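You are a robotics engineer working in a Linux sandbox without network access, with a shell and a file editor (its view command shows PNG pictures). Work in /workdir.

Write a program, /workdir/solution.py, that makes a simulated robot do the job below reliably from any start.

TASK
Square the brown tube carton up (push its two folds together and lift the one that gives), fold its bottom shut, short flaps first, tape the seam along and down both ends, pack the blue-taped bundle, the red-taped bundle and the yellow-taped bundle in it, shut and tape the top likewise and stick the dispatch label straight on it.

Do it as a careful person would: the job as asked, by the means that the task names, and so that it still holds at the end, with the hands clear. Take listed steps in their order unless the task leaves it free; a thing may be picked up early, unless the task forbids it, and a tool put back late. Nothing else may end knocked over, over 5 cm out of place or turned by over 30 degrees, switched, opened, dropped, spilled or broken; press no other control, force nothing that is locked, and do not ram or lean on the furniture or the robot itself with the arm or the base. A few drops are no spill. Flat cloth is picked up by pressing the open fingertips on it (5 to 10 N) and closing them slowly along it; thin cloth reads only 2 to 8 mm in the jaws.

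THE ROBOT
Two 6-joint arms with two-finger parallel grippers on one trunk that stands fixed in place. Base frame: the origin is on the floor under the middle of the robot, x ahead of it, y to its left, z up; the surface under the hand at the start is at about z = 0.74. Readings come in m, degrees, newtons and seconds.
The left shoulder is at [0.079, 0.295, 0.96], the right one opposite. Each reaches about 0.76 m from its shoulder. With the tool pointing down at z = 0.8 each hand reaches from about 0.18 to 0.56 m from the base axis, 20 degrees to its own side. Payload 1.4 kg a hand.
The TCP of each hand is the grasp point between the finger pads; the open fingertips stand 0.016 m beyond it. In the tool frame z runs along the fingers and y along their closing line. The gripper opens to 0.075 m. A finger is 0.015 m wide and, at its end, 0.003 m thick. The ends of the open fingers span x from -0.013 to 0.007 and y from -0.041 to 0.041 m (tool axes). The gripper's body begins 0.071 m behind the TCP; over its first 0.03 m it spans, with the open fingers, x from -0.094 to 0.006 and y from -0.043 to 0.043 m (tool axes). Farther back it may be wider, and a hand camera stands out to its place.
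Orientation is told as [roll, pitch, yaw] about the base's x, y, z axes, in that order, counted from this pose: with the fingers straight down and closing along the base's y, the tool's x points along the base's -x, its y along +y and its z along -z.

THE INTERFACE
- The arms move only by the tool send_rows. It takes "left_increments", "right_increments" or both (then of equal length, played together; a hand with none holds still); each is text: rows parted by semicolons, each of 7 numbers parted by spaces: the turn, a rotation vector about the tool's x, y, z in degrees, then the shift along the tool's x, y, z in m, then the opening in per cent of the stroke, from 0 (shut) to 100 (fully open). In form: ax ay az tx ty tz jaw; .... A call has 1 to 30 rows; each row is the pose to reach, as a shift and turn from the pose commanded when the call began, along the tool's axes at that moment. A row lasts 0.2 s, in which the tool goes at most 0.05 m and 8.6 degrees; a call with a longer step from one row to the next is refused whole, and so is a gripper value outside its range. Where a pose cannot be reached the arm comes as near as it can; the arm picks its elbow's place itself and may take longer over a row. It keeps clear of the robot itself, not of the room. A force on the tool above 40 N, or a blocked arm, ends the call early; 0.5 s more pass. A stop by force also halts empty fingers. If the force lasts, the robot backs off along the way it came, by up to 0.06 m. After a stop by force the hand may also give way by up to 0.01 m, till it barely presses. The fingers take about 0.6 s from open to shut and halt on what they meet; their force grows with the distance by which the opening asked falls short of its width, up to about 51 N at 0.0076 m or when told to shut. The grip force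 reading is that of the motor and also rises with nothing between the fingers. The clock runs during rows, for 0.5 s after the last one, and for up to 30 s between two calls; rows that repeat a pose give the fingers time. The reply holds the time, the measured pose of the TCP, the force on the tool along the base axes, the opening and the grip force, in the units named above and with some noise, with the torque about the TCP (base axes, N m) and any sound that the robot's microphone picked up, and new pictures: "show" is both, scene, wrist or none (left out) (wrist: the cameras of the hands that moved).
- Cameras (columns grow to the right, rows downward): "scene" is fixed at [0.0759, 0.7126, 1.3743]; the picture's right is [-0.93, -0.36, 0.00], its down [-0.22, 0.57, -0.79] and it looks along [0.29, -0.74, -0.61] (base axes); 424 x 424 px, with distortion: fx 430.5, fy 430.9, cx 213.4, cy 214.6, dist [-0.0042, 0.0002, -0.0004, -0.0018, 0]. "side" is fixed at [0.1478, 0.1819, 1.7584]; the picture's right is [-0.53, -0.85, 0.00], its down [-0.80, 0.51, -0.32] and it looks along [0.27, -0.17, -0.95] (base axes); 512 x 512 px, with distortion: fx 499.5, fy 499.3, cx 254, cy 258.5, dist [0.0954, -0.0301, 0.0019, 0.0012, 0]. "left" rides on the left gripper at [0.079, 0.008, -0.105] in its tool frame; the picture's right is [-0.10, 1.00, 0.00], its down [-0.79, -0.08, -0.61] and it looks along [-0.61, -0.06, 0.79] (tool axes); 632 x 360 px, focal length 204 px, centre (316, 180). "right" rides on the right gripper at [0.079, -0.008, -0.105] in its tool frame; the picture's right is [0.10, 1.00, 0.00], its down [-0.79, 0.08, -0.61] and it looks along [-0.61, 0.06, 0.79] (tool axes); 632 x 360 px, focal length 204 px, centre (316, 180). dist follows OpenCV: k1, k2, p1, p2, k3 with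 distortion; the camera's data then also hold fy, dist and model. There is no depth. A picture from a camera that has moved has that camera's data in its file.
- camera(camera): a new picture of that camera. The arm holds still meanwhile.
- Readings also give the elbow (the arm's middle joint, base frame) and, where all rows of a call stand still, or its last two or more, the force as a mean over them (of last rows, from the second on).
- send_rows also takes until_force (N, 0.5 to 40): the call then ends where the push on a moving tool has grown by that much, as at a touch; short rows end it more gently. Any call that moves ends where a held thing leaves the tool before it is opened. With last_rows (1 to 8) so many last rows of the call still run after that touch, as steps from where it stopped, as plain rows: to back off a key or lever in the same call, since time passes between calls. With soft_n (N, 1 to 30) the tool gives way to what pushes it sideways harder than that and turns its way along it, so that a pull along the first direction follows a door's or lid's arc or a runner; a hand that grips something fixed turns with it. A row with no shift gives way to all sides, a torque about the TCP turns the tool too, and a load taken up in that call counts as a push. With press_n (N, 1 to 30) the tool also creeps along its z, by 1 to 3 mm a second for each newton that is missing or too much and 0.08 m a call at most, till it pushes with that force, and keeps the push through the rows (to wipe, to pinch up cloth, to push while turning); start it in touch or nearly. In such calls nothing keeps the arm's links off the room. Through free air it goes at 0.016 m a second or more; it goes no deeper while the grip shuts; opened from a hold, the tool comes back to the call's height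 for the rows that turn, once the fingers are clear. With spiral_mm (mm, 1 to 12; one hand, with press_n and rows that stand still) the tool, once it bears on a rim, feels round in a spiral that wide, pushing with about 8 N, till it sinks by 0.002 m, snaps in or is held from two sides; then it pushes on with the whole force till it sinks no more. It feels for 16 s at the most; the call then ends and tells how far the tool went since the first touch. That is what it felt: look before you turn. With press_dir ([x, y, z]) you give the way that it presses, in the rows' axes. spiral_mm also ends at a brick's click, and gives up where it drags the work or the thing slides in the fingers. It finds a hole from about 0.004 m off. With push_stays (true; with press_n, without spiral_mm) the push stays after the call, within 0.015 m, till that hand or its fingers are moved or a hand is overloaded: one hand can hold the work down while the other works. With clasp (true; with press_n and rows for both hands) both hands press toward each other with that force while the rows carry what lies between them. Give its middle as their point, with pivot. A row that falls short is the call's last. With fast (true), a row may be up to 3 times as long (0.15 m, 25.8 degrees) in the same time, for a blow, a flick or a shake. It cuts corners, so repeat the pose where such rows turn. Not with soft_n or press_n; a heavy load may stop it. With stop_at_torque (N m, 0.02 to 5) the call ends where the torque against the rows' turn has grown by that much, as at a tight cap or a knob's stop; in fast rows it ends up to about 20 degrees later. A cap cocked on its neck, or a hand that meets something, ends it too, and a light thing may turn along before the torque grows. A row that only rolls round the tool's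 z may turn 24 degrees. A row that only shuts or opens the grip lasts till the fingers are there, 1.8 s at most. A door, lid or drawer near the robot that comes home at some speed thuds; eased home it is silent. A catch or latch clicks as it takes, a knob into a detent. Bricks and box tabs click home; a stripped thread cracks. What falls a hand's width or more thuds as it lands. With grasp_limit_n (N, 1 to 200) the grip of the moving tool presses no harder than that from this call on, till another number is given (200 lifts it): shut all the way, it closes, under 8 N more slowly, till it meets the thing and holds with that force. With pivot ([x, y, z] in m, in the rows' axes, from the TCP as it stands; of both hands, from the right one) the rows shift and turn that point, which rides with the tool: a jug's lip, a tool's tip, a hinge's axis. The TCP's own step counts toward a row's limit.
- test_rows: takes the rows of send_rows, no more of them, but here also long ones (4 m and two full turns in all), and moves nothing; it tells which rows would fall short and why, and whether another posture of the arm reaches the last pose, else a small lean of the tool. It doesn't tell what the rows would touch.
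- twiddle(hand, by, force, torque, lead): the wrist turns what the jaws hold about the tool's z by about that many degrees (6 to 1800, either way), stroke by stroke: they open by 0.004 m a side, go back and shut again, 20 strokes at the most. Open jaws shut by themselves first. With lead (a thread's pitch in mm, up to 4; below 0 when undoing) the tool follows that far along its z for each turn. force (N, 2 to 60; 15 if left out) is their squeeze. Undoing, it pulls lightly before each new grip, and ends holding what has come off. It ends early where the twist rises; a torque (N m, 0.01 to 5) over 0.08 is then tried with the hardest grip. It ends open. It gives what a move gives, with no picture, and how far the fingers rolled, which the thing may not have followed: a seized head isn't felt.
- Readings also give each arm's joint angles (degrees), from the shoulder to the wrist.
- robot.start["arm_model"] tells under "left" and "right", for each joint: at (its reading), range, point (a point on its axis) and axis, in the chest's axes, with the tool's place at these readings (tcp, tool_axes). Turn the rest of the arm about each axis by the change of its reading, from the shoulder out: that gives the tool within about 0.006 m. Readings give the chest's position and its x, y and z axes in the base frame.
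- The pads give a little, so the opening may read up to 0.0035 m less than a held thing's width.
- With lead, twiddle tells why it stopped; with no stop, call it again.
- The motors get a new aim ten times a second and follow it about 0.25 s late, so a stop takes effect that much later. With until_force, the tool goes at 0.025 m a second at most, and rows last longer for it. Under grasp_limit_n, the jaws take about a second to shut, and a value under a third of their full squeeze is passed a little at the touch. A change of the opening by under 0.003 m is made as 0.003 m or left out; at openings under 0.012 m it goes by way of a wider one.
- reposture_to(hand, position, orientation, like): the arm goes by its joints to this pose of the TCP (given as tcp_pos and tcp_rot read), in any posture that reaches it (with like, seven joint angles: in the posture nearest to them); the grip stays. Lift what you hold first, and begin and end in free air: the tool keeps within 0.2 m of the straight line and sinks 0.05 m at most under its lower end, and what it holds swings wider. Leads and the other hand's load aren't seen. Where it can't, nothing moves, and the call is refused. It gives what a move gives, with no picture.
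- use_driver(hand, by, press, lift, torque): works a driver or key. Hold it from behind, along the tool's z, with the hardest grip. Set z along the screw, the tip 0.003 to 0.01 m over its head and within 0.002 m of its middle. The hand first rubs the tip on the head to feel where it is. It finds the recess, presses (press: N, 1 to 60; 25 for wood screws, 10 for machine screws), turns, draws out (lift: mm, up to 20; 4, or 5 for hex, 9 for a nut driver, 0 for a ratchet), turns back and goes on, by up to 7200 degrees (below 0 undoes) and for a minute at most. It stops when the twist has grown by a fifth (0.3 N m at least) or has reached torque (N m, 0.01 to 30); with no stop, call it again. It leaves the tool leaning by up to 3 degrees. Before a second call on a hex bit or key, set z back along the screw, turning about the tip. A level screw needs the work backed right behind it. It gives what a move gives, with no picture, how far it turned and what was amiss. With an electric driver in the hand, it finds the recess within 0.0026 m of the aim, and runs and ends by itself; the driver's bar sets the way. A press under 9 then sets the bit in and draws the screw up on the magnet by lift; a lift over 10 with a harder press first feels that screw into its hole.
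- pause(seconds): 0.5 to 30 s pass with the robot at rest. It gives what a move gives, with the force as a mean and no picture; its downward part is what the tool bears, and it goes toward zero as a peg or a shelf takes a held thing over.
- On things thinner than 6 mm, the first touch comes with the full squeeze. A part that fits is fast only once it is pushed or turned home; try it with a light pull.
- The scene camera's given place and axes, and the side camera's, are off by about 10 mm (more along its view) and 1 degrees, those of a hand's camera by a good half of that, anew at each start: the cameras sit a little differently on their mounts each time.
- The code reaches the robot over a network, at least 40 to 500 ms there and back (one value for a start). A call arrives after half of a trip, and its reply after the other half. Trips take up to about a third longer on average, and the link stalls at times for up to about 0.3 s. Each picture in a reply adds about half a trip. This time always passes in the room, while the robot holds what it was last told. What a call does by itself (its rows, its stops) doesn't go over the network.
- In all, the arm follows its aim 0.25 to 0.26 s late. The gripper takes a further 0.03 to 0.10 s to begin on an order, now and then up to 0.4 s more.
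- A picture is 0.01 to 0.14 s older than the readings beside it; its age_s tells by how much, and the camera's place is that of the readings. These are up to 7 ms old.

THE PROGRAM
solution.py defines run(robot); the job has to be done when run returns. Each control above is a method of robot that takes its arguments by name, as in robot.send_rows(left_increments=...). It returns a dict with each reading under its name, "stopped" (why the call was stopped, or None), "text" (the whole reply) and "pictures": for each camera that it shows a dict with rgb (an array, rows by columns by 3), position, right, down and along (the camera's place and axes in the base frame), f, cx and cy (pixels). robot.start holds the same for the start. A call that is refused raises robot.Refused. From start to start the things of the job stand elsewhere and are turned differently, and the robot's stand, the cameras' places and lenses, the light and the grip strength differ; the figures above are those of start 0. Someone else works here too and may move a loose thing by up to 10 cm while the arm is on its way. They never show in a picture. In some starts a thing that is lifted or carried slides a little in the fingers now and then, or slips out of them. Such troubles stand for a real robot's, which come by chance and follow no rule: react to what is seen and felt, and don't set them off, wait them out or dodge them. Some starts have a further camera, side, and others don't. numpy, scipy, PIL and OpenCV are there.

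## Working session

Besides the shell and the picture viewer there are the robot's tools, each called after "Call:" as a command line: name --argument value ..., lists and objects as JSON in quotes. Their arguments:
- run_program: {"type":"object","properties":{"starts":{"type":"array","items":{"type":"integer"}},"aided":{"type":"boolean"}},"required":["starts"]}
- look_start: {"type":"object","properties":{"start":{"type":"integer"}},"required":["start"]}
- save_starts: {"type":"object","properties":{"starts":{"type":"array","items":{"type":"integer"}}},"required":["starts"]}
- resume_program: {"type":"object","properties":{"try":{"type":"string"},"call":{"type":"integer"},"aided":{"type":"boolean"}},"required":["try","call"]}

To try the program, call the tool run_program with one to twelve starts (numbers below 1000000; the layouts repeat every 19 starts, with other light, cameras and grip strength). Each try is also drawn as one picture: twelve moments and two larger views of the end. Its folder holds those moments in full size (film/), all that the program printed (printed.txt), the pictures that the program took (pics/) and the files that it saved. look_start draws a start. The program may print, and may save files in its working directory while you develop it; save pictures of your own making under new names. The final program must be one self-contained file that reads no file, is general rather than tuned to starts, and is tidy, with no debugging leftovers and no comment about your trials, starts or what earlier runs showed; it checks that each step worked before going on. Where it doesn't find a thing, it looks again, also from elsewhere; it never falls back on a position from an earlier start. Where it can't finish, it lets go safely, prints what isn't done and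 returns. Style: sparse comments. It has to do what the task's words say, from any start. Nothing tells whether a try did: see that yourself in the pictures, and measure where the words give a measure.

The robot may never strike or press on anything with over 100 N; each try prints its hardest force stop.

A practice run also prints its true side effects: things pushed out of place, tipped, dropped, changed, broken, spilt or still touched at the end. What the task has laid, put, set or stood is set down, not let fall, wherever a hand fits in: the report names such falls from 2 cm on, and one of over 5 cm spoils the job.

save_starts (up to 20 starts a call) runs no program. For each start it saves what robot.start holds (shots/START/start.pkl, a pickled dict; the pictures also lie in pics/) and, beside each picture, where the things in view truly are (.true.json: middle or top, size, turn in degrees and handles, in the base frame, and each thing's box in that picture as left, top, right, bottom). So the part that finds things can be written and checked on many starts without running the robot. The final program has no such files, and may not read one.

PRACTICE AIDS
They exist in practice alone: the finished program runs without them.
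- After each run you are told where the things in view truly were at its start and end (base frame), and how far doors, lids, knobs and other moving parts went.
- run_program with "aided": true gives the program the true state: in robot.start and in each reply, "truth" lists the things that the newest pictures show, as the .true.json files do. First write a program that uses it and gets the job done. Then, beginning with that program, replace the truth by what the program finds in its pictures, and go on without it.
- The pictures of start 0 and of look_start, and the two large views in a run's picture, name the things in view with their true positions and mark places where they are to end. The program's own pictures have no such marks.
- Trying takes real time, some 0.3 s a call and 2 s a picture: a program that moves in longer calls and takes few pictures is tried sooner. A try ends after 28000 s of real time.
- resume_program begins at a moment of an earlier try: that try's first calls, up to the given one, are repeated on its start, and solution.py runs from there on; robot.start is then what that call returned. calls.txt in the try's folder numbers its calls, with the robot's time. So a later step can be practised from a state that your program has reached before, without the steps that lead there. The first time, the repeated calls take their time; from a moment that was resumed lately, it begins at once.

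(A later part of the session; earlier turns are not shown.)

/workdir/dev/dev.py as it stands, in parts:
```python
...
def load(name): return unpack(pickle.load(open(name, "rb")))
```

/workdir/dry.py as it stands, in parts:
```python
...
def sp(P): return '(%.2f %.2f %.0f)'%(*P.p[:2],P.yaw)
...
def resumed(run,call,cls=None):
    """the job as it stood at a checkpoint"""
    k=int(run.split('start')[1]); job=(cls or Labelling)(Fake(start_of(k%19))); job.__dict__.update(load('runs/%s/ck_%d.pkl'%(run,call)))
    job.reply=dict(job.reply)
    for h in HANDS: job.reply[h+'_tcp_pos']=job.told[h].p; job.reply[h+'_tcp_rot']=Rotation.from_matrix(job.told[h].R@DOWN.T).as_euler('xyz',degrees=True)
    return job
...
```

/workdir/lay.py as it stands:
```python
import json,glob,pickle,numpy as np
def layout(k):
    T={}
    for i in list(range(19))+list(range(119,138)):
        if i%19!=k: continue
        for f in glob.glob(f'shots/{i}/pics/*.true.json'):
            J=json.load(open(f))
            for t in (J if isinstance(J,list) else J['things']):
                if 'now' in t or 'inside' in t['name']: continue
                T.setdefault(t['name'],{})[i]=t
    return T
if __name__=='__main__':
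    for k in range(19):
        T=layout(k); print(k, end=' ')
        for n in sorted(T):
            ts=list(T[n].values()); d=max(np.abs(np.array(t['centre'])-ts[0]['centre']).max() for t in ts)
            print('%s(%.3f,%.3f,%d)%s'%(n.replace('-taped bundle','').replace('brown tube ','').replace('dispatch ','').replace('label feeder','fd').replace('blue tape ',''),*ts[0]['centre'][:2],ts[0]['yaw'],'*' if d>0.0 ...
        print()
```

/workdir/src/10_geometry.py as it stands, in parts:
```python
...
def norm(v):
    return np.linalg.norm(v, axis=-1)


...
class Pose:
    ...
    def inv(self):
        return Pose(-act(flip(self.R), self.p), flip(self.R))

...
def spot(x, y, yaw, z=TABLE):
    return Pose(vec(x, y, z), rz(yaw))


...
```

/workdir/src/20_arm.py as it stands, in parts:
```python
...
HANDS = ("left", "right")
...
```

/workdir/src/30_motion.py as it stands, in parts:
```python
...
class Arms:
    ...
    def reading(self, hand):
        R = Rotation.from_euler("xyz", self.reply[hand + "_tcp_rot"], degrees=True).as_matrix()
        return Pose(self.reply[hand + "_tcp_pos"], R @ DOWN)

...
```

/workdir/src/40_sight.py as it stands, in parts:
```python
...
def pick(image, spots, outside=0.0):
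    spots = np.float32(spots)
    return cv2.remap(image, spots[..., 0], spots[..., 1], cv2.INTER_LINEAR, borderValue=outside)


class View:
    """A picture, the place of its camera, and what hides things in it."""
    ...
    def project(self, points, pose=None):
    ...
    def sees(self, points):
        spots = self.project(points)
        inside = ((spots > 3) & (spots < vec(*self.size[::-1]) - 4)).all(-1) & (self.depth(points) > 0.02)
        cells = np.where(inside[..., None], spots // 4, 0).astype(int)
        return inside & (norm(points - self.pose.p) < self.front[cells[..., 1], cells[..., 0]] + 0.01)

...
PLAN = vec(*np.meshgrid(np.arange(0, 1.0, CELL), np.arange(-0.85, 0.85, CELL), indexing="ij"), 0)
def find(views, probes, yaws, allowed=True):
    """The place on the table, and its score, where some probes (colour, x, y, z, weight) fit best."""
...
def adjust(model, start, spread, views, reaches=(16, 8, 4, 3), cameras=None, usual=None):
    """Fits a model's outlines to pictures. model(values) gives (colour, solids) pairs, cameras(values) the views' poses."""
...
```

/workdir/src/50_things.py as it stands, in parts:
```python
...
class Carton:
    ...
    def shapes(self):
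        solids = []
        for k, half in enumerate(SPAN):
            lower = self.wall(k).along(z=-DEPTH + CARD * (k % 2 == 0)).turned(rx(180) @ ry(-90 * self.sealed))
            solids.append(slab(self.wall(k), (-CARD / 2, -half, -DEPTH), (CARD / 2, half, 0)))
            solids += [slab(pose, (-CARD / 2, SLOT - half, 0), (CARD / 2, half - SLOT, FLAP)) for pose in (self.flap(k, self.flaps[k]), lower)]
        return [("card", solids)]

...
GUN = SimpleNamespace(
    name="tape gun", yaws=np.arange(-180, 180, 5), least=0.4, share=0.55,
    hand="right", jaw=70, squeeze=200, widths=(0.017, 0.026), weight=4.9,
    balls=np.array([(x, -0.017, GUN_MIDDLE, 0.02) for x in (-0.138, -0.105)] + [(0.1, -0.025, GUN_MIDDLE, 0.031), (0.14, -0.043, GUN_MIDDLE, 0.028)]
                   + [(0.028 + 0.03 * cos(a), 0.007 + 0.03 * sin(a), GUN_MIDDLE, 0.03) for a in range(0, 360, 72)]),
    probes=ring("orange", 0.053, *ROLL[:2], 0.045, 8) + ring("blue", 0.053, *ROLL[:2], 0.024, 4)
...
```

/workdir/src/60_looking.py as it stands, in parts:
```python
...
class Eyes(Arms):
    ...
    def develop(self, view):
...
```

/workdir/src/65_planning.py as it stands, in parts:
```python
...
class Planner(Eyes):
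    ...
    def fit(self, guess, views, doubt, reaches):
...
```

View /workdir/v/m.png

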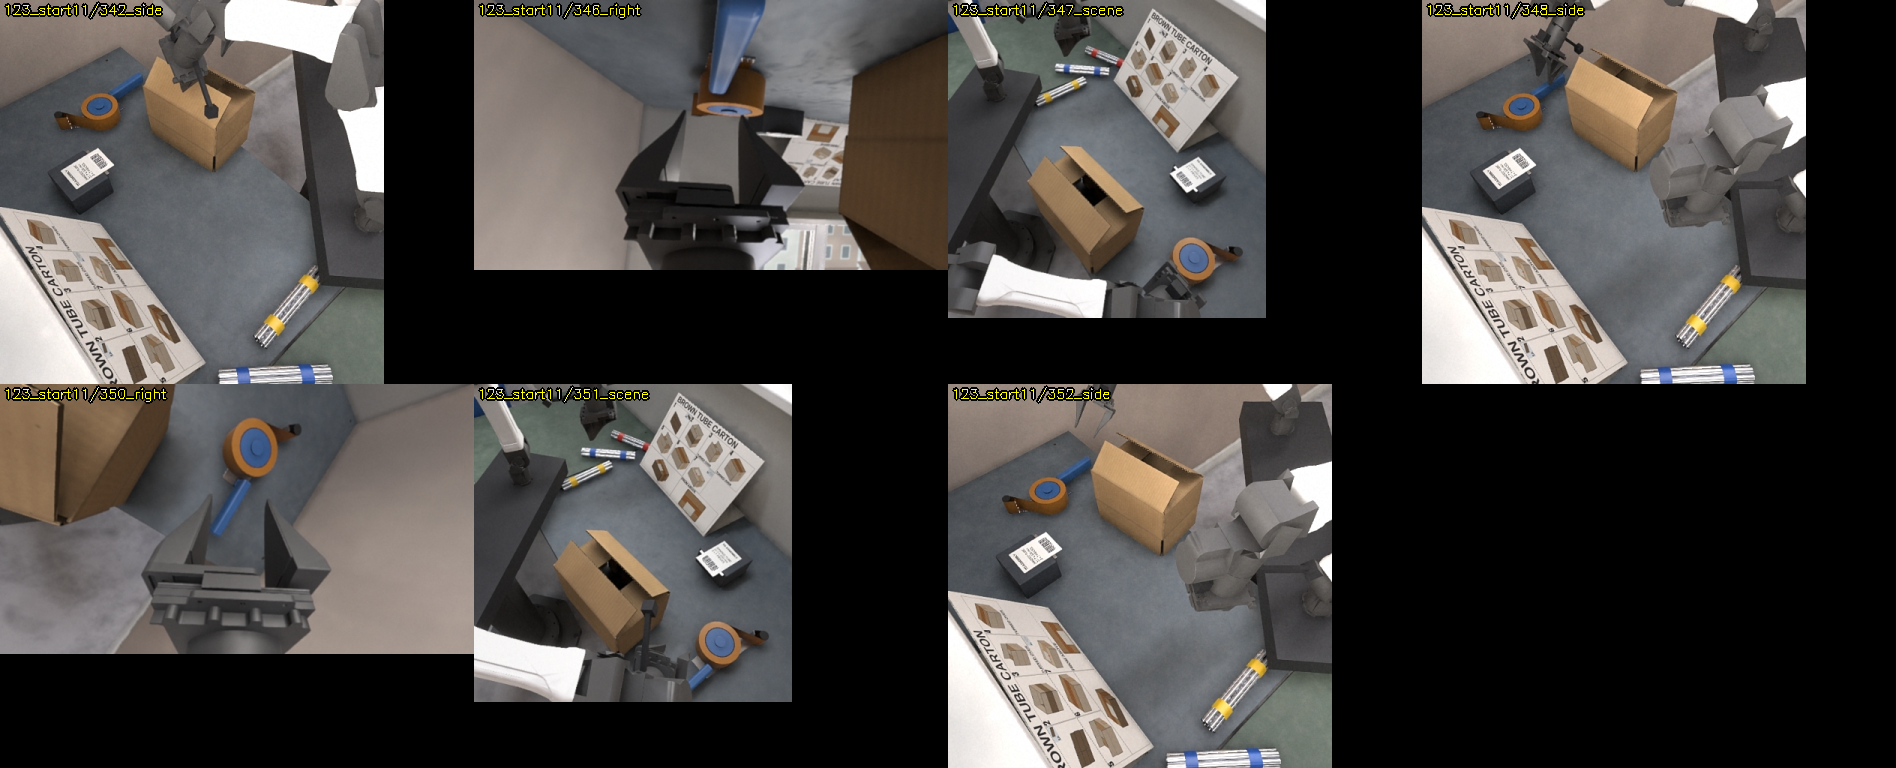

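```bash
cd /workdir && cat runs/123_start11/pics/350_right.json | head -c 700; ls runs/123_start11/ck_3[2-9]*; cat > t5.py <<'E'
from dry import *
import json
job=resumed('123_start11',384); print(job.gain, sp(job.at[GUN.name]))
def V(n):
    d=json.load(open('runs/123_start11/pics/%s.json'%n)); d['rgb']=cv2.imread('runs/123_start11/pics/%s.png'%n)[...,::-1]; cam=n.split('_')[1]
    d={k:(np.array(v) if isinstance(v,list) else v) for k,v in d.items()}
    R={h:job.reading(h) for h in HANDS}
    if cam in HANDS:
        v=View(cam,d,R,{h:0.05 for h in HANDS}); R[cam]=v.given@job.mount[cam].inv()
    return job.develop(View(cam,d,R,{h:0.05 for h in HANDS}))
vs=[V(n) for n in ('350_right','351_scene','352_side')]
near=job.at[GUN.name].p
for views in (vs,vs[:1],vs[1:2],vs[2:]):
    values,score=find(views,GUN.probes,GUN.yaws,norm((PLAN-near)[...,:2])<0.16); fit=adjust(lambda v: GUN.shapes(spot(*v)),values,(0.02,0.02,6),views,(8,4,3)); print(values,score,fit.values,fit.share,fit.matched)
for v in vs:
    at=job.at[GUN.name]; P=at@np.array([p[1:4] for p in GUN.probes]); print(v.camera,v.sees(P[None])[0].astype(int)); print(pick(v.rgb,v.project(P[None]))[0][[0,3,8,13]].round())
E
./py t5.py
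```

```text
{"position": [0.5807, -0.1458, 1.062], "right": [0.9083, -0.1066, 0.4044], "down": [-0.1702, -0.9775, 0.1246], "along": [0.3821, -0.1819, -0.906], "f": 203.6, "cx": 316.0, "cy": 180.0, "age_s": 0.052}runs/123_start11/ck_384.pkl
runs/123_start11/ck_392.pkl
{'scene': array([0.982, 0.986, 0.98 ]), 'right': array([1.012, 1.023, 1.01 ]), 'left': array([1.006, 1.   , 0.97 ]), 'side': array([0.93 , 0.965, 0.97 ])} (0.60 -0.17 66)
[ 0.73  -0.105 50.   ] 0.2625316 [ 0.741 -0.09  50.772] 0.7796610169491526 276
[ 0.725 -0.095 50.   ] 0.32060766 [ 0.743 -0.089 50.722] 0.8951048951048951 128
[   0.675   -0.235 -125.   ] 0.20447336 [   0.673   -0.234 -126.435] 0.3695652173913043 17
[ 0.725 -0.095 55.   ] 0.35374725 [ 0.738 -0.092 50.823] 0.9081632653061225 89
right [1 1 1 1 1 0 0 1 1 1 1 1 0 0 0 0 0 0 0 0 0 1]
[[85. 87. 87.]
 [64. 66. 68.]
 [80. 83. 85.]
 [57. 56. 55.]]
scene [1 1 1 1 1 1 1 1 1 1 1 1 0 0 0 0 0 1 0 0 0 1]
[[82. 85. 85.]
 [55. 55. 55.]
 [49. 47. 46.]
 [ 0.  0.  0.]]
side [1 1 1 1 1 1 1 1 1 1 1 1 1 1 1 1 1 1 1 1 1 1]
[[126. 104.  79.]
 [188. 157. 110.]
 [136. 110.  76.]
 [118. 107.  95.]]
```

```bash
cd /workdir && wc -l src/*.py && cat src/10_geometry.py src/20_arm.py src/30_motion.py
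```

```text
   197 src/10_geometry.py
   174 src/20_arm.py
   161 src/30_motion.py
   221 src/40_sight.py
   138 src/50_things.py
   228 src/60_looking.py
   318 src/65_planning.py
   267 src/70_opening.py
   350 src/80_closing.py
   269 src/90_packing.py
    16 src/95_run.py
  2339 total
"""Squares a tube carton up, tapes its bottom, packs three bundles, tapes its top and labels it."""
import math
import re
from types import SimpleNamespace

import cv2
import numpy as np
from scipy.spatial.transform import Rotation


class Trouble(Exception):
    """A step did not work."""


# ---------------------------------------------------------------- geometry (metres and degrees; all of it takes arrays)

UP = np.array([0.0, 0.0, 1.0])
TABLE = 0.74


def vec(*parts):
    return np.stack(np.broadcast_arrays(*parts), -1).astype(float)


def column(*values):
    """Moments of a motion, laid across the candidates of a search."""
    return np.array(values, float)[:, None]


def norm(v):
    return np.linalg.norm(v, axis=-1)


def unit(v):
    return v / (norm(v)[..., None] + 1e-12)


def sin(deg):
    return np.sin(np.radians(deg))


def cos(deg):
    return np.cos(np.radians(deg))


def wrap(deg, period=360.0):
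    return (deg + period / 2) % period - period / 2


def heading(v):
    return np.degrees(np.arctan2(v[..., 1], v[..., 0]))


def least(*scores):
    """For each candidate, its worst score over all moments; a little less where others are nearly as bad."""
    scores = np.array(np.broadcast_arrays(*[s.min(0) if np.ndim(s) > 1 else s for s in scores]))
    return scores.min(0) - 2.5 * np.log(np.exp((scores.min(0) - scores) / 2.5).sum(0))


def spin(axis, deg):
    R = np.zeros(np.shape(deg) + (3, 3))
    i, j = (axis + 1) % 3, (axis + 2) % 3
    R[..., axis, axis] = 1
    R[..., i, i] = R[..., j, j] = cos(deg)
    R[..., j, i] = sin(deg)
    R[..., i, j] = -R[..., j, i]
    return R


def rx(deg):
    return spin(0, deg)


def ry(deg):
    return spin(1, deg)


def rz(deg):
    return spin(2, deg)


def act(R, v):
    v = np.asarray(v, float)
    return v @ R.T if R.ndim == 2 else np.einsum("...ij,...j->...i", R, v)


def flip(R):
    return np.swapaxes(R, -1, -2)


def rotvec(R):
    return Rotation.from_matrix(np.array(R).reshape(-1, 3, 3)).as_rotvec(degrees=True).reshape(R.shape[:-1])


def from_rotvec(v):
    return Rotation.from_rotvec(np.array(v, float).reshape(-1, 3), degrees=True).as_matrix().reshape(np.shape(v) + (3,))


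class Pose:
    def __init__(self, p=(0, 0, 0), R=np.eye(3)):
        self.p, self.R = np.asarray(p, float), np.asarray(R, float)

    def __matmul__(self, other):
        if isinstance(other, Pose):
            return Pose(self @ other.p, self.R @ other.R)
        return act(self.R, other) + self.p

    def listed(self):
        shape = np.broadcast_shapes(self.p.shape[:-1], self.R.shape[:-2])
        places = np.broadcast_to(self.p, shape + (3,)).reshape(-1, 3)
        return [Pose(p, R) for p, R in zip(places, np.broadcast_to(self.R, shape + (3, 3)).reshape(-1, 3, 3))]

    def inv(self):
        return Pose(-act(flip(self.R), self.p), flip(self.R))

    def moved(self, x=0.0, y=0.0, z=0.0):
        return Pose(self.p + vec(x, y, z), self.R)

    def along(self, x=0.0, y=0.0, z=0.0):
        return Pose(self @ vec(x, y, z), self.R)

    def turned(self, R):
        return Pose(self.p, self.R @ R)

    def blend(self, other, share):
        share = np.asarray(share, float)[..., None]
        return Pose(self.p + share * (other.p - self.p), self.R @ from_rotvec(share * rotvec(flip(self.R) @ other.R)))

    def gap(self, other):
        return norm(other.p - self.p), norm(rotvec(flip(self.R) @ other.R))

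    @property
    def yaw(self):
        return heading(self.R[..., 0])


def spot(x, y, yaw, z=TABLE):
    return Pose(vec(x, y, z), rz(yaw))


def stacked(poses):
    return Pose([pose.p for pose in poses], [pose.R for pose in poses])


def nudge(values):
    return Pose(values[:3], from_rotvec(values[3:6]))


class Box:
    def __init__(self, pose, low, high):
        self.pose, self.half = pose.along(*np.add(low, high) / 2), np.subtract(high, low) / 2

    def distance(self, points):
        """From points, which run along their last axis but one, to the box; negative inside."""
        x, y, z = (points[..., k] - np.float32(self.pose.p[..., k, None]) for k in range(3))
        R, half = np.float32(self.pose.R)[..., None], np.float32(self.half)
        a, b, c = (np.abs(x * R[..., 0, k, :] + y * R[..., 1, k, :] + z * R[..., 2, k, :]) - half[k] for k in range(3))
        outside = np.sqrt(np.maximum(a, 0) ** 2 + np.maximum(b, 0) ** 2 + np.maximum(c, 0) ** 2)
        return outside + np.minimum(np.maximum(np.maximum(a, b), c), 0)

    def points(self, count=(2, 2, 2)):
        grid = vec(*np.meshgrid(*[np.linspace(-h, h, n) if n > 1 else [0] for h, n in zip(self.half, count)])).reshape(-1, 3)
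        return self.pose.p[..., None, :] + grid @ flip(self.pose.R)

    def hit(self, origin, rays):
        """How far each ray gets before it enters the box."""
        start, rays = self.pose.inv() @ origin, rays @ self.pose.R + 1e-9
        a, b = (-self.half - start) / rays, (self.half - start) / rays
        near, far = np.minimum(a, b).max(-1), np.maximum(a, b).min(-1)
        return np.where((near < far) & (near > 0), near, np.inf)


def spans(ranges):
    """A range is (low, wished, high[, weight]) or a fixed value. Gives the free ones' columns, and a way to name values."""
    free = {name: (*r, 4.0)[:4] for name, r in ranges.items() if isinstance(r, tuple)}
    return *np.array(list(free.values()), float).T, lambda values: SimpleNamespace(**{**ranges, **dict(zip(free, values))})


def search(score, enough=25.0, effort=1, **ranges):
    """Values whose scores are all good and that stay near the wished ones."""
    low, wished, high, weight, named = spans(ranges)
    rng = np.random.default_rng(1)
    count = 40 * len(low) * effort
    trials = np.vstack([np.clip(wished, low, high), rng.uniform(low, high, (2 * count, len(low)))])
    kept = np.zeros((0, len(low) + 2))
    for step in range(5 + 2 * effort):
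        scores = np.array([np.broadcast_to(part, len(trials)) for part in score(named(trials.T))])
        worth = np.where(scores > 0, -enough * np.expm1(-2 * np.abs(scores) / enough), 3 * scores).sum(0)
        worth -= (2 * (trials - wished) / (high - low + 1e-9)) ** 2 @ weight
        kept = np.vstack([kept, np.column_stack([trials, scores.min(0), worth])])
        kept = kept[np.argsort(-kept[:, -1])[:count // 10]]
        a, b, c = kept[rng.integers(len(kept), size=(3, count)), :-2]
        noise = rng.normal(size=a.shape) * (high - low) * 0.12 * 0.7 ** step
        trials = np.clip(a + 0.5 * (b - c) + noise * (rng.random(a.shape) < 0.5), low, high)
    best = named(kept[0, :-2])
    best.ease = kept[0, -2]
    return best


# ---------------------------------------------------------------- the arms' build

HANDS = ("left", "right")
OTHER = {"left": "right", "right": "left"}
ROOT = {"left": vec(0.06, 0.3, 0.96), "right": vec(0.06, -0.3, 0.96)}
UPPER, FORE, FORE_BEND = 0.264, math.hypot(0.245, 0.06), math.atan2(0.06, 0.245)
WRIST_LINK, WRIST_TO_TCP = 0.074, vec(0.044, 0, 0.1663)
LOW, HIGH = vec(-148, -88, 2, -88, -88, -118), vec(148, 118, 175, 88, 88, 118)
DOWN = np.diag([-1.0, 1.0, -1.0])
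STROKE = 0.075

# Points of the tool: the fingertips, the fingers' straight edge, the camera's front.
TIP, EDGE, LENS = vec(-0.002, 0, 0.016), vec(0.007, 0, -0.012), vec(0.085, 0, -0.103)

STIFFNESS = np.radians([80, 80, 80, 11, 10, 10])
FRICTION_LAG = vec(0.2, 0.42, 0.1, 0.15, 0.17, 0.18)
LAG_SPREAD = vec(0.25, 0.45, 0.3, 0.3, 0.3, 0.3)
MOST_BEYOND = (0.115, 21.0)
LINK_GIVE = vec(0, 0.03, 0.02, 0.42, 0.45, 0.4)


def aim(yaw, lean=0.0, roll=0.0):
    """Fingers down with the camera behind them, leant toward the heading yaw, then rolled about themselves."""
    return rz(yaw) @ ry(-lean) @ DOWN @ rz(roll)


def with_point(point, place, R):
    """The tool's pose that has one of its points at a place."""
    return Pose(place - act(R, point), R)


def forward(hand, q):
    """The tool's pose, and a point and the axis of each joint."""
    R1 = rz(q[..., 0])
    R3 = R1 @ ry(q[..., 1] + q[..., 2] - 90)
    R4 = R3 @ ry(q[..., 3])
    R = R4 @ rz(q[..., 4]) @ rx(q[..., 5]) @ ry(90)
    shoulder = ROOT[hand] + 0.02 * R1[..., 0]
    elbow = shoulder + UPPER * (R1 @ ry(q[..., 1]))[..., 2]
    knuckle = elbow + R3 @ vec(0.245, 0, 0.06)
    wrist = knuckle + WRIST_LINK * R4[..., 0]
    points = np.stack([shoulder - 0.02 * R1[..., 0], shoulder, elbow, knuckle, wrist, wrist], -2)
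    axes = np.stack([R1[..., 2], R1[..., 1], R1[..., 1], R1[..., 1], R4[..., 2], R[..., 2]], -2)
    return Pose(wrist + R @ WRIST_TO_TCP, R), points, axes


def tool_at(hand, q):
    return forward(hand, q)[0]


def solve(hand, pose):
    """The joint angles for a pose, and the reach that is left."""
    wx, wy, wz = np.moveaxis(pose.p - pose.R @ WRIST_TO_TCP - ROOT[hand], -1, 0)
    q1 = np.arctan2(wy, wx)
    c, s = np.cos(q1), np.sin(q1)
    across = [c * pose.R[..., 1, k] - s * pose.R[..., 0, k] for k in range(3)]
    pitch = np.arctan2(-pose.R[..., 2, 2], c * pose.R[..., 0, 2] + s * pose.R[..., 1, 2])
    r = np.hypot(wx, wy) - 0.02 - WRIST_LINK * np.cos(pitch)
    z = wz + WRIST_LINK * np.sin(pitch)
    d = np.hypot(r, z)
    bend = np.arccos(np.clip((d * d - UPPER ** 2 - FORE ** 2) / (2 * UPPER * FORE), -1, 0.995))
    q2 = np.arctan2(r, z) - np.arctan2(FORE * np.sin(bend), UPPER + FORE * np.cos(bend))
    q3 = bend + FORE_BEND
    q = vec(q1, q2, q3, pitch - q2 - q3 + math.pi / 2, np.arcsin(np.clip(across[2], -1, 1)), np.arctan2(across[0], across[1]))
    return wrap(np.degrees(q)), UPPER + FORE - 0.004 - d


def levers(hand, q, point):
    """The joint torques for a unit force along each base axis at a point of the tool."""
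    tool, points, axes = forward(hand, q)
    return np.cross(axes, (tool @ point)[..., None, :] - points)


def pushing(hand, pose, force, point=TIP):
    """The command under which the soft arm stands at this pose while it pushes with this force."""
    q = solve(hand, pose)[0]
    return tool_at(hand, q + act(levers(hand, q, point), force) / STIFFNESS)


def sag(hand, q):
    """How far the links bend under their own weight, which the readings do not show."""
    tool, points, axes = forward(hand, q)
    middles = (points[..., 1:5, :] + points[..., 2:, :]) / 2
    centres = np.concatenate([middles, (tool @ vec(-0.03, 0, -0.1))[..., None, :]], -2)
    weights = np.triu(np.tile(vec(13.7, 9.8, 4.5, 3.9, 8.8), (6, 1)), -1)
    arms = np.cross(axes[..., None, :], centres[..., None, :, :] - points[..., None, :])[..., 2]
    return -(arms * weights).sum(-1) * LINK_GIVE


# ---------------------------------------------------------------- room to move

FINGER = np.array([(-0.003, 0, 0.009, 0.007), (-0.008, 0.001, -0.008, 0.011), (-0.022, 0.004, -0.026, 0.014),
                   (-0.044, 0.008, -0.045, 0.015), (-0.010, 0.008, -0.050, 0.015), (-0.080, 0.013, -0.058, 0.012)])
HAND = np.array([(x, y, -0.086, 0.016) for x in (-0.079, -0.044, -0.009) for y in (-0.034, 0.034)]
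                + [(-0.044, 0, -0.125, 0.034), (0.04, 0, -0.122, 0.01), (0.087, 0, -0.113, 0.019)])
WRIST = np.array([(0.074, 0, 0, 0.036), (0.08, 0, 0.03, 0.03), (0.071, 0, 0.065, 0.037)])
FOREARM = np.array([(0.248, 0, 0.057, 0.05), (0.2, 0, 0.062, 0.043), (0.15, 0, 0.066, 0.037), (0.1, 0, 0.06, 0.038), (0.032, 0, 0.054, 0.066)])
UPPER_ARM = np.array([(0, 0, 0.26, 0.047), (0, 0, 0.18, 0.058), (0, 0, 0.1, 0.055), (0, 0, 0.03, 0.06)])
FINGERS, GRIPPER = 2 * len(FINGER), 2 * len(FINGER) + len(HAND)
NOTHING = np.zeros((0, 4))
ARM_GAP = 0.008
SWEEP = vec(7, 7, 6, 4.5, 3.5, 2)
TABLE_TOP = Box(Pose(), (-1, -2, TABLE - 1), (2, 2, TABLE))
TRUNK = [Box(Pose(), (-0.06, -0.41, 0.775), (0.18, 0.41, 0.835)), Box(Pose(), (-0.082, -0.035, 0.8), (-0.012, 0.035, 1.8))] + [
    Box(Pose(root), (-0.057, -0.057, -0.13), (0.057, 0.057, 0.048)) for root in ROOT.values()]


class Stance:
    """An arm at some joint angles, as balls that fill its fingers, its hand, what it holds and its links."""

    def __init__(self, hand, q, jaw=0.0, held=NOTHING, reach=1.0):
        self.hand, self.q, self.reach = hand, q, reach
        tool, points, _ = forward(hand, q)
        finger, base = FINGER + vec(0, jaw * STROKE / 200, 0, 0), rz(q[..., 0])
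        links = [(tool.p, tool.R, np.vstack([finger, finger * vec(1, -1, 1, 1), HAND, held])),
                 (points[..., 3, :], base @ ry(q[..., 1:4].sum(-1) - 90), WRIST),
                 (points[..., 2, :], base @ ry(q[..., 1:3].sum(-1) - 90), FOREARM), (points[..., 1, :], base @ ry(q[..., 1]), UPPER_ARM)]
        centres = np.concatenate([p[..., None, :] + balls[:, :3] @ flip(R) for p, R, balls in links], -2)
        self.centres = np.moveaxis(np.ascontiguousarray(np.moveaxis(centres, -1, 0), np.float32), 0, -1)
        self.radii = np.float32(np.concatenate([balls[:, 3] for _, _, balls in links]))

    def gap(self, box, first=0):
        return 1000 * (box.distance(self.centres[..., first:-3, :]) - self.radii[first:-3]).min(-1)

    def apart(self, other):
        a, b = np.ascontiguousarray(self.centres), other.centres
        squares = (a * a).sum(-1)[..., None] + (b * b).sum(-1)[..., None, :] - 2 * a @ np.ascontiguousarray(flip(b))
        gaps = np.sqrt(np.abs(squares)) - (self.radii[:, None] + other.radii)
        return 1000 * (gaps.reshape(*gaps.shape[:-2], -1).min(-1) - ARM_GAP)


def route(clearance, a, b, gap):
    """Joint angles that lead from a to b clear of everything, or None. A tree of short legs grows from each end."""
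    rng, ends = np.random.default_rng(gap), [(q, clearance(q) - 2) for q in (a, b)]

    def far(u, v):
        return norm((u - v) * SWEEP)

    def free(q):
        return clearance(q) > np.minimum(gap, np.minimum(*[there + 0.1 * far(q, end) for end, there in ends]))

    def open_between(u, v):
        return free(np.linspace(u, v, 2 + int(far(u, v) / 6))).all()

    def back(nodes, parents, k):
        return [nodes[k], *back(nodes, parents, parents[k])] if k else [nodes[0]]

    def tightened(way):
        ahead, way = [point for u, v in zip(way, way[1:]) for point in ((u + v) / 2, v)], way[:1]
        while ahead:
            skip = next((n for n in range(len(ahead) - 1, 0, -1) if open_between(way[-1], ahead[n])), 0)
            way, ahead = [*way, ahead[skip]], ahead[skip + 1:]
        return way

    if open_between(a, b):
        return [a, b]
    trees = [(a[None], [0]), (b[None], [0])]
    for step in range(160):
        (nodes, parents), (others, _) = trees[step % 2], trees[1 - step % 2]
        wanted = np.arange(len(others))[-16:]
        strays = np.vstack([nodes, others])[rng.integers(len(nodes) + len(others), size=32)] + rng.normal(size=(32, 6)) * rng.choice((30, 90), (32, 1)) / SWEEP
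        aims = np.vstack([others[wanted], strays])
        nearest = far(aims[:, None], nodes).argmin(1)
        length = far(aims, nodes[nearest])
        legs = nodes[nearest] + (aims - nodes[nearest]) * (np.minimum(1, 90 / (length + 1e-9)) * column(*np.arange(1, 16) / 15))[..., None]
        reached = np.cumprod(free(legs), 0).sum(0)
        for k in np.flatnonzero(((reached == 15) & (length < 90))[:len(wanted)]):
            way = back(nodes, parents, nearest[k])[::-1] + back(*trees[1 - step % 2], wanted[k])
            return tightened(tightened(tightened(way)[::-1])[::-1])[::-1 if step % 2 else 1]
        grown = np.flatnonzero(reached > 2)
        trees[step % 2] = np.vstack([nodes, legs[reached[grown] - 1, grown]]), [*parents, *nearest[grown]]
    return None


# ---------------------------------------------------------------- motion

class Arms:
    """Moves the arms in true coordinates: the joints' offsets are taken off orders and put on readings."""

    def __init__(self, robot):
        self.robot, self.reply = robot, robot.start
        self.offset = {hand: np.zeros(6) for hand in HANDS}
        self.told = {hand: self.reading(hand) for hand in HANDS}
        self.jaw = {hand: min(100.0, 100 * self.width(hand) / STROKE) for hand in HANDS}
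        self.held = {hand: NOTHING for hand in HANDS}
        self.load = {hand: (0.0, TIP) for hand in HANDS}
        self.adrift, self.sounds = set(HANDS), []
        self.boxes = {"trunk": TRUNK}

    def reading(self, hand):
        R = Rotation.from_euler("xyz", self.reply[hand + "_tcp_rot"], degrees=True).as_matrix()
        return Pose(self.reply[hand + "_tcp_pos"], R @ DOWN)

    def width(self, hand):
        return self.reply[hand + "_width"]

    def true_joints(self, hand, pose):
        q = solve(hand, pose)[0] + self.offset[hand]
        return q + sag(hand, q)

    def hold(self, hand, grip=Pose(), balls=NOTHING, weight=0.0):
        """Notes what the hand carries: the tool's pose and some balls, both in the thing's axes."""
        self.held[hand] = np.column_stack([grip.inv() @ balls[:, :3], balls[:, 3]])
        self.load[hand] = (weight, grip.inv() @ vec(0, 0, 0.025))

    def give(self, hand, q):
        weight, middle = self.load[hand]
        return act(levers(hand, q, middle), weight * UP) / STIFFNESS

    def orders(self, hand, path):
        """What to command for a path; each joint is aimed a little beyond its goal, to make up for its friction."""
        before, lag = self.true_joints(hand, self.reading(hand)), 0.0
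        for q in [solve(hand, pose)[0] for part in path for pose in part.listed()]:
            before, lag = q, np.clip(lag + 6 * (q - before), -1, 1)
            yield tool_at(hand, np.clip(q + lag * FRICTION_LAG + self.give(hand, q) - sag(hand, q) - self.offset[hand], LOW + 0.5, HIGH - 0.5))

    def tool(self, hand):
        return tool_at(hand, self.true_joints(hand, self.reading(hand)))

    def aimed_joints(self, hand):
        q = self.true_joints(hand, self.told[hand])
        return q - self.give(hand, q)

    def aimed(self, hand):
        return tool_at(hand, self.aimed_joints(hand))

    def felt(self, hand, point=TIP):
        """The force with which that point of the tool pushes, from how far the joints give."""
        q = self.true_joints(hand, self.reading(hand))
        give = (self.aimed_joints(hand) - q) / LAG_SPREAD
        return np.linalg.lstsq(levers(hand, q, point) / (STIFFNESS * LAG_SPREAD)[:, None], give, rcond=None)[0]

    def stance(self, hand, pose=None, jaw=0.0, held=NOTHING):
        if pose is None:
            return Stance(hand, self.true_joints(hand, self.reading(hand)), self.jaw[hand], self.held[hand])
        q, reach = solve(hand, pose)
        return Stance(hand, q, jaw, held, reach)

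    def obstacles(self, *without):
        return [box for name, group in self.boxes.items() if name not in without for box in group]

    def ease(self, *stances, beside=None, touch=(), avoid=(), without=()):
        """The least gap in mm, where a degree to a joint's limit counts as three; the fingers may touch some boxes."""
        boxes = self.obstacles("carton", *without)
        scores = [stances[0].apart(other) for other in (*stances[1:], beside) if other]
        for s in stances:
            q = s.q - self.offset[s.hand]
            scores += [5 + 3 * np.minimum(q - LOW, HIGH - q).min(-1), 4 + 1500 * s.reach]
            scores += [s.gap(box) for box in (*boxes, *avoid)] + [s.gap(box, FINGERS) for box in (TABLE_TOP, *touch)]
        return least(*scores)

    def send(self, rows, **options):
        count = len(next(iter(rows.values())))
        for first in range(0, count, 30):
            parts, texts = {hand: todo[first:first + 30] for hand, todo in rows.items()}, {}
            for hand, part in parts.items():
                steps = self.told[hand].inv() @ stacked([pose for pose, _ in part])
                texts[hand + "_increments"] = ";".join("%.3f %.3f %.3f %.5f %.5f %.5f %.1f" % (*turn, *shift, jaw)
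                                                       for turn, shift, (_, jaw) in zip(rotvec(steps.R), steps.p, part))
            self.reply = self.robot.send_rows(**texts, **options)
            self.sounds += re.findall(r"\w+", "".join(re.findall("heard:(.*)", self.reply["text"])))
            for hand, part in parts.items():
                self.told[hand], self.jaw[hand] = part[-1]
            if self.reply["stopped"] or "out of reach" in self.reply["text"]:
                self.told.update({hand: self.reading(hand) for hand in rows})
                self.adrift.update(rows)
                raise Trouble("a move was cut short (%s)" % (self.reply["stopped"] or "out of reach"))

    def move(self, speed=0.1, turn=30.0, jaw=None, **paths):
        """The hands pass their poses in step."""
        paths = {hand: [self.told[hand], *self.orders(hand, path if isinstance(path, list) else [path])] for hand, path in paths.items()}
        rows = {hand: [] for hand in paths}
        for k in range(1, max(map(len, paths.values()))):
            legs = {hand: (path[min(k, len(path)) - 1], path[min(k, len(path) - 1)]) for hand, path in paths.items()}
            far, turned = np.max([a.gap(b) for a, b in legs.values()], 0)
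            count = max(1, math.ceil(5 * max(far / speed, turned / turn)))
            for hand, (a, b) in legs.items():
                opening = (jaw or {}).get(hand, self.jaw[hand])
                rows[hand] += [(pose, opening) for pose in a.blend(b, np.arange(1, count + 1) / count).listed()]
        self.send(rows)

    def grip(self, hand, jaw, force=200):
        if jaw != self.jaw[hand]:
            self.send({hand: [(self.told[hand], jaw)]}, grasp_limit_n=force)

    def exact(self, tolerance=0.0012, speed=0.05, **poses):
        """Brings the tools closely to their poses in free air."""
        for _ in range(3):
            if poses:
                self.move(speed, **poses)
            poses = {hand: pose for hand, pose in poses.items() if (np.abs(self.tool(hand).p - pose.p) > tolerance).any()}

    def feel_table(self, **poses):
        """Presses fingertips lightly on the table. Gives for each hand how much higher than reckoned it meets it."""
        self.move(0.05, **{hand: [pose.moved(z=0.008), pushing(hand, pose, -3 * UP)] for hand, pose in poses.items()})
        errors = {hand: (self.tool(hand) @ TIP - pose @ TIP)[2] for hand, pose in poses.items()}
        return {hand: error if error > -0.007 else 0.0 for hand, error in errors.items()}

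    def anchor(self, hand):
        """After a stop the commanded pose is known only roughly; an absolute order settles it."""
        try:
            self.reply = self.robot.reposture_to(hand=hand, position=list(self.reply[hand + "_tcp_pos"]),
                                                 orientation=list(self.reply[hand + "_tcp_rot"]),
                                                 like=list(self.reply[hand + "_joint angles"]))
            self.adrift.discard(hand)
        except self.robot.Refused:
            pass

    def go(self, hand, goal, speed=0.24, without=()):
        """Travels to a pose round whatever is in the way."""
        if hand in self.adrift:
            self.told[hand] = self.reading(hand)
            self.anchor(hand)
        other = self.stance(OTHER[hand])
        boxes = [TABLE_TOP, *self.obstacles(*without)]

        def clearance(q):
            s, read = Stance(hand, q, self.jaw[hand], self.held[hand]), q - self.offset[hand]
            return np.min([6 * np.minimum(read - LOW, HIGH - read).min(-1), s.apart(other)] + [s.gap(box) for box in boxes], 0)

        for gap in (25, 12, 4):
            way = route(clearance, self.stance(hand).q, solve(hand, goal)[0], gap)
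            if way:
                break
        else:
            raise Trouble("no way for the %s hand" % hand)
        poses, speed = [], min(speed, 0.15) if self.load[hand][0] else speed
        for a, b in zip(way, way[1:]):
            fine = np.linspace(a, b, 21)
            far, turned = 20 * np.max(tool_at(hand, fine[:-1]).gap(tool_at(hand, fine[1:])), 1)
            count = max(1, math.ceil(max(far / 0.19, turned / 33) / speed))
            poses += [tool_at(hand, np.linspace(a, b, count + 1)[1:]), tool_at(hand, b)]
        self.move(0.245, 42, **{hand: poses[:-1]})
```

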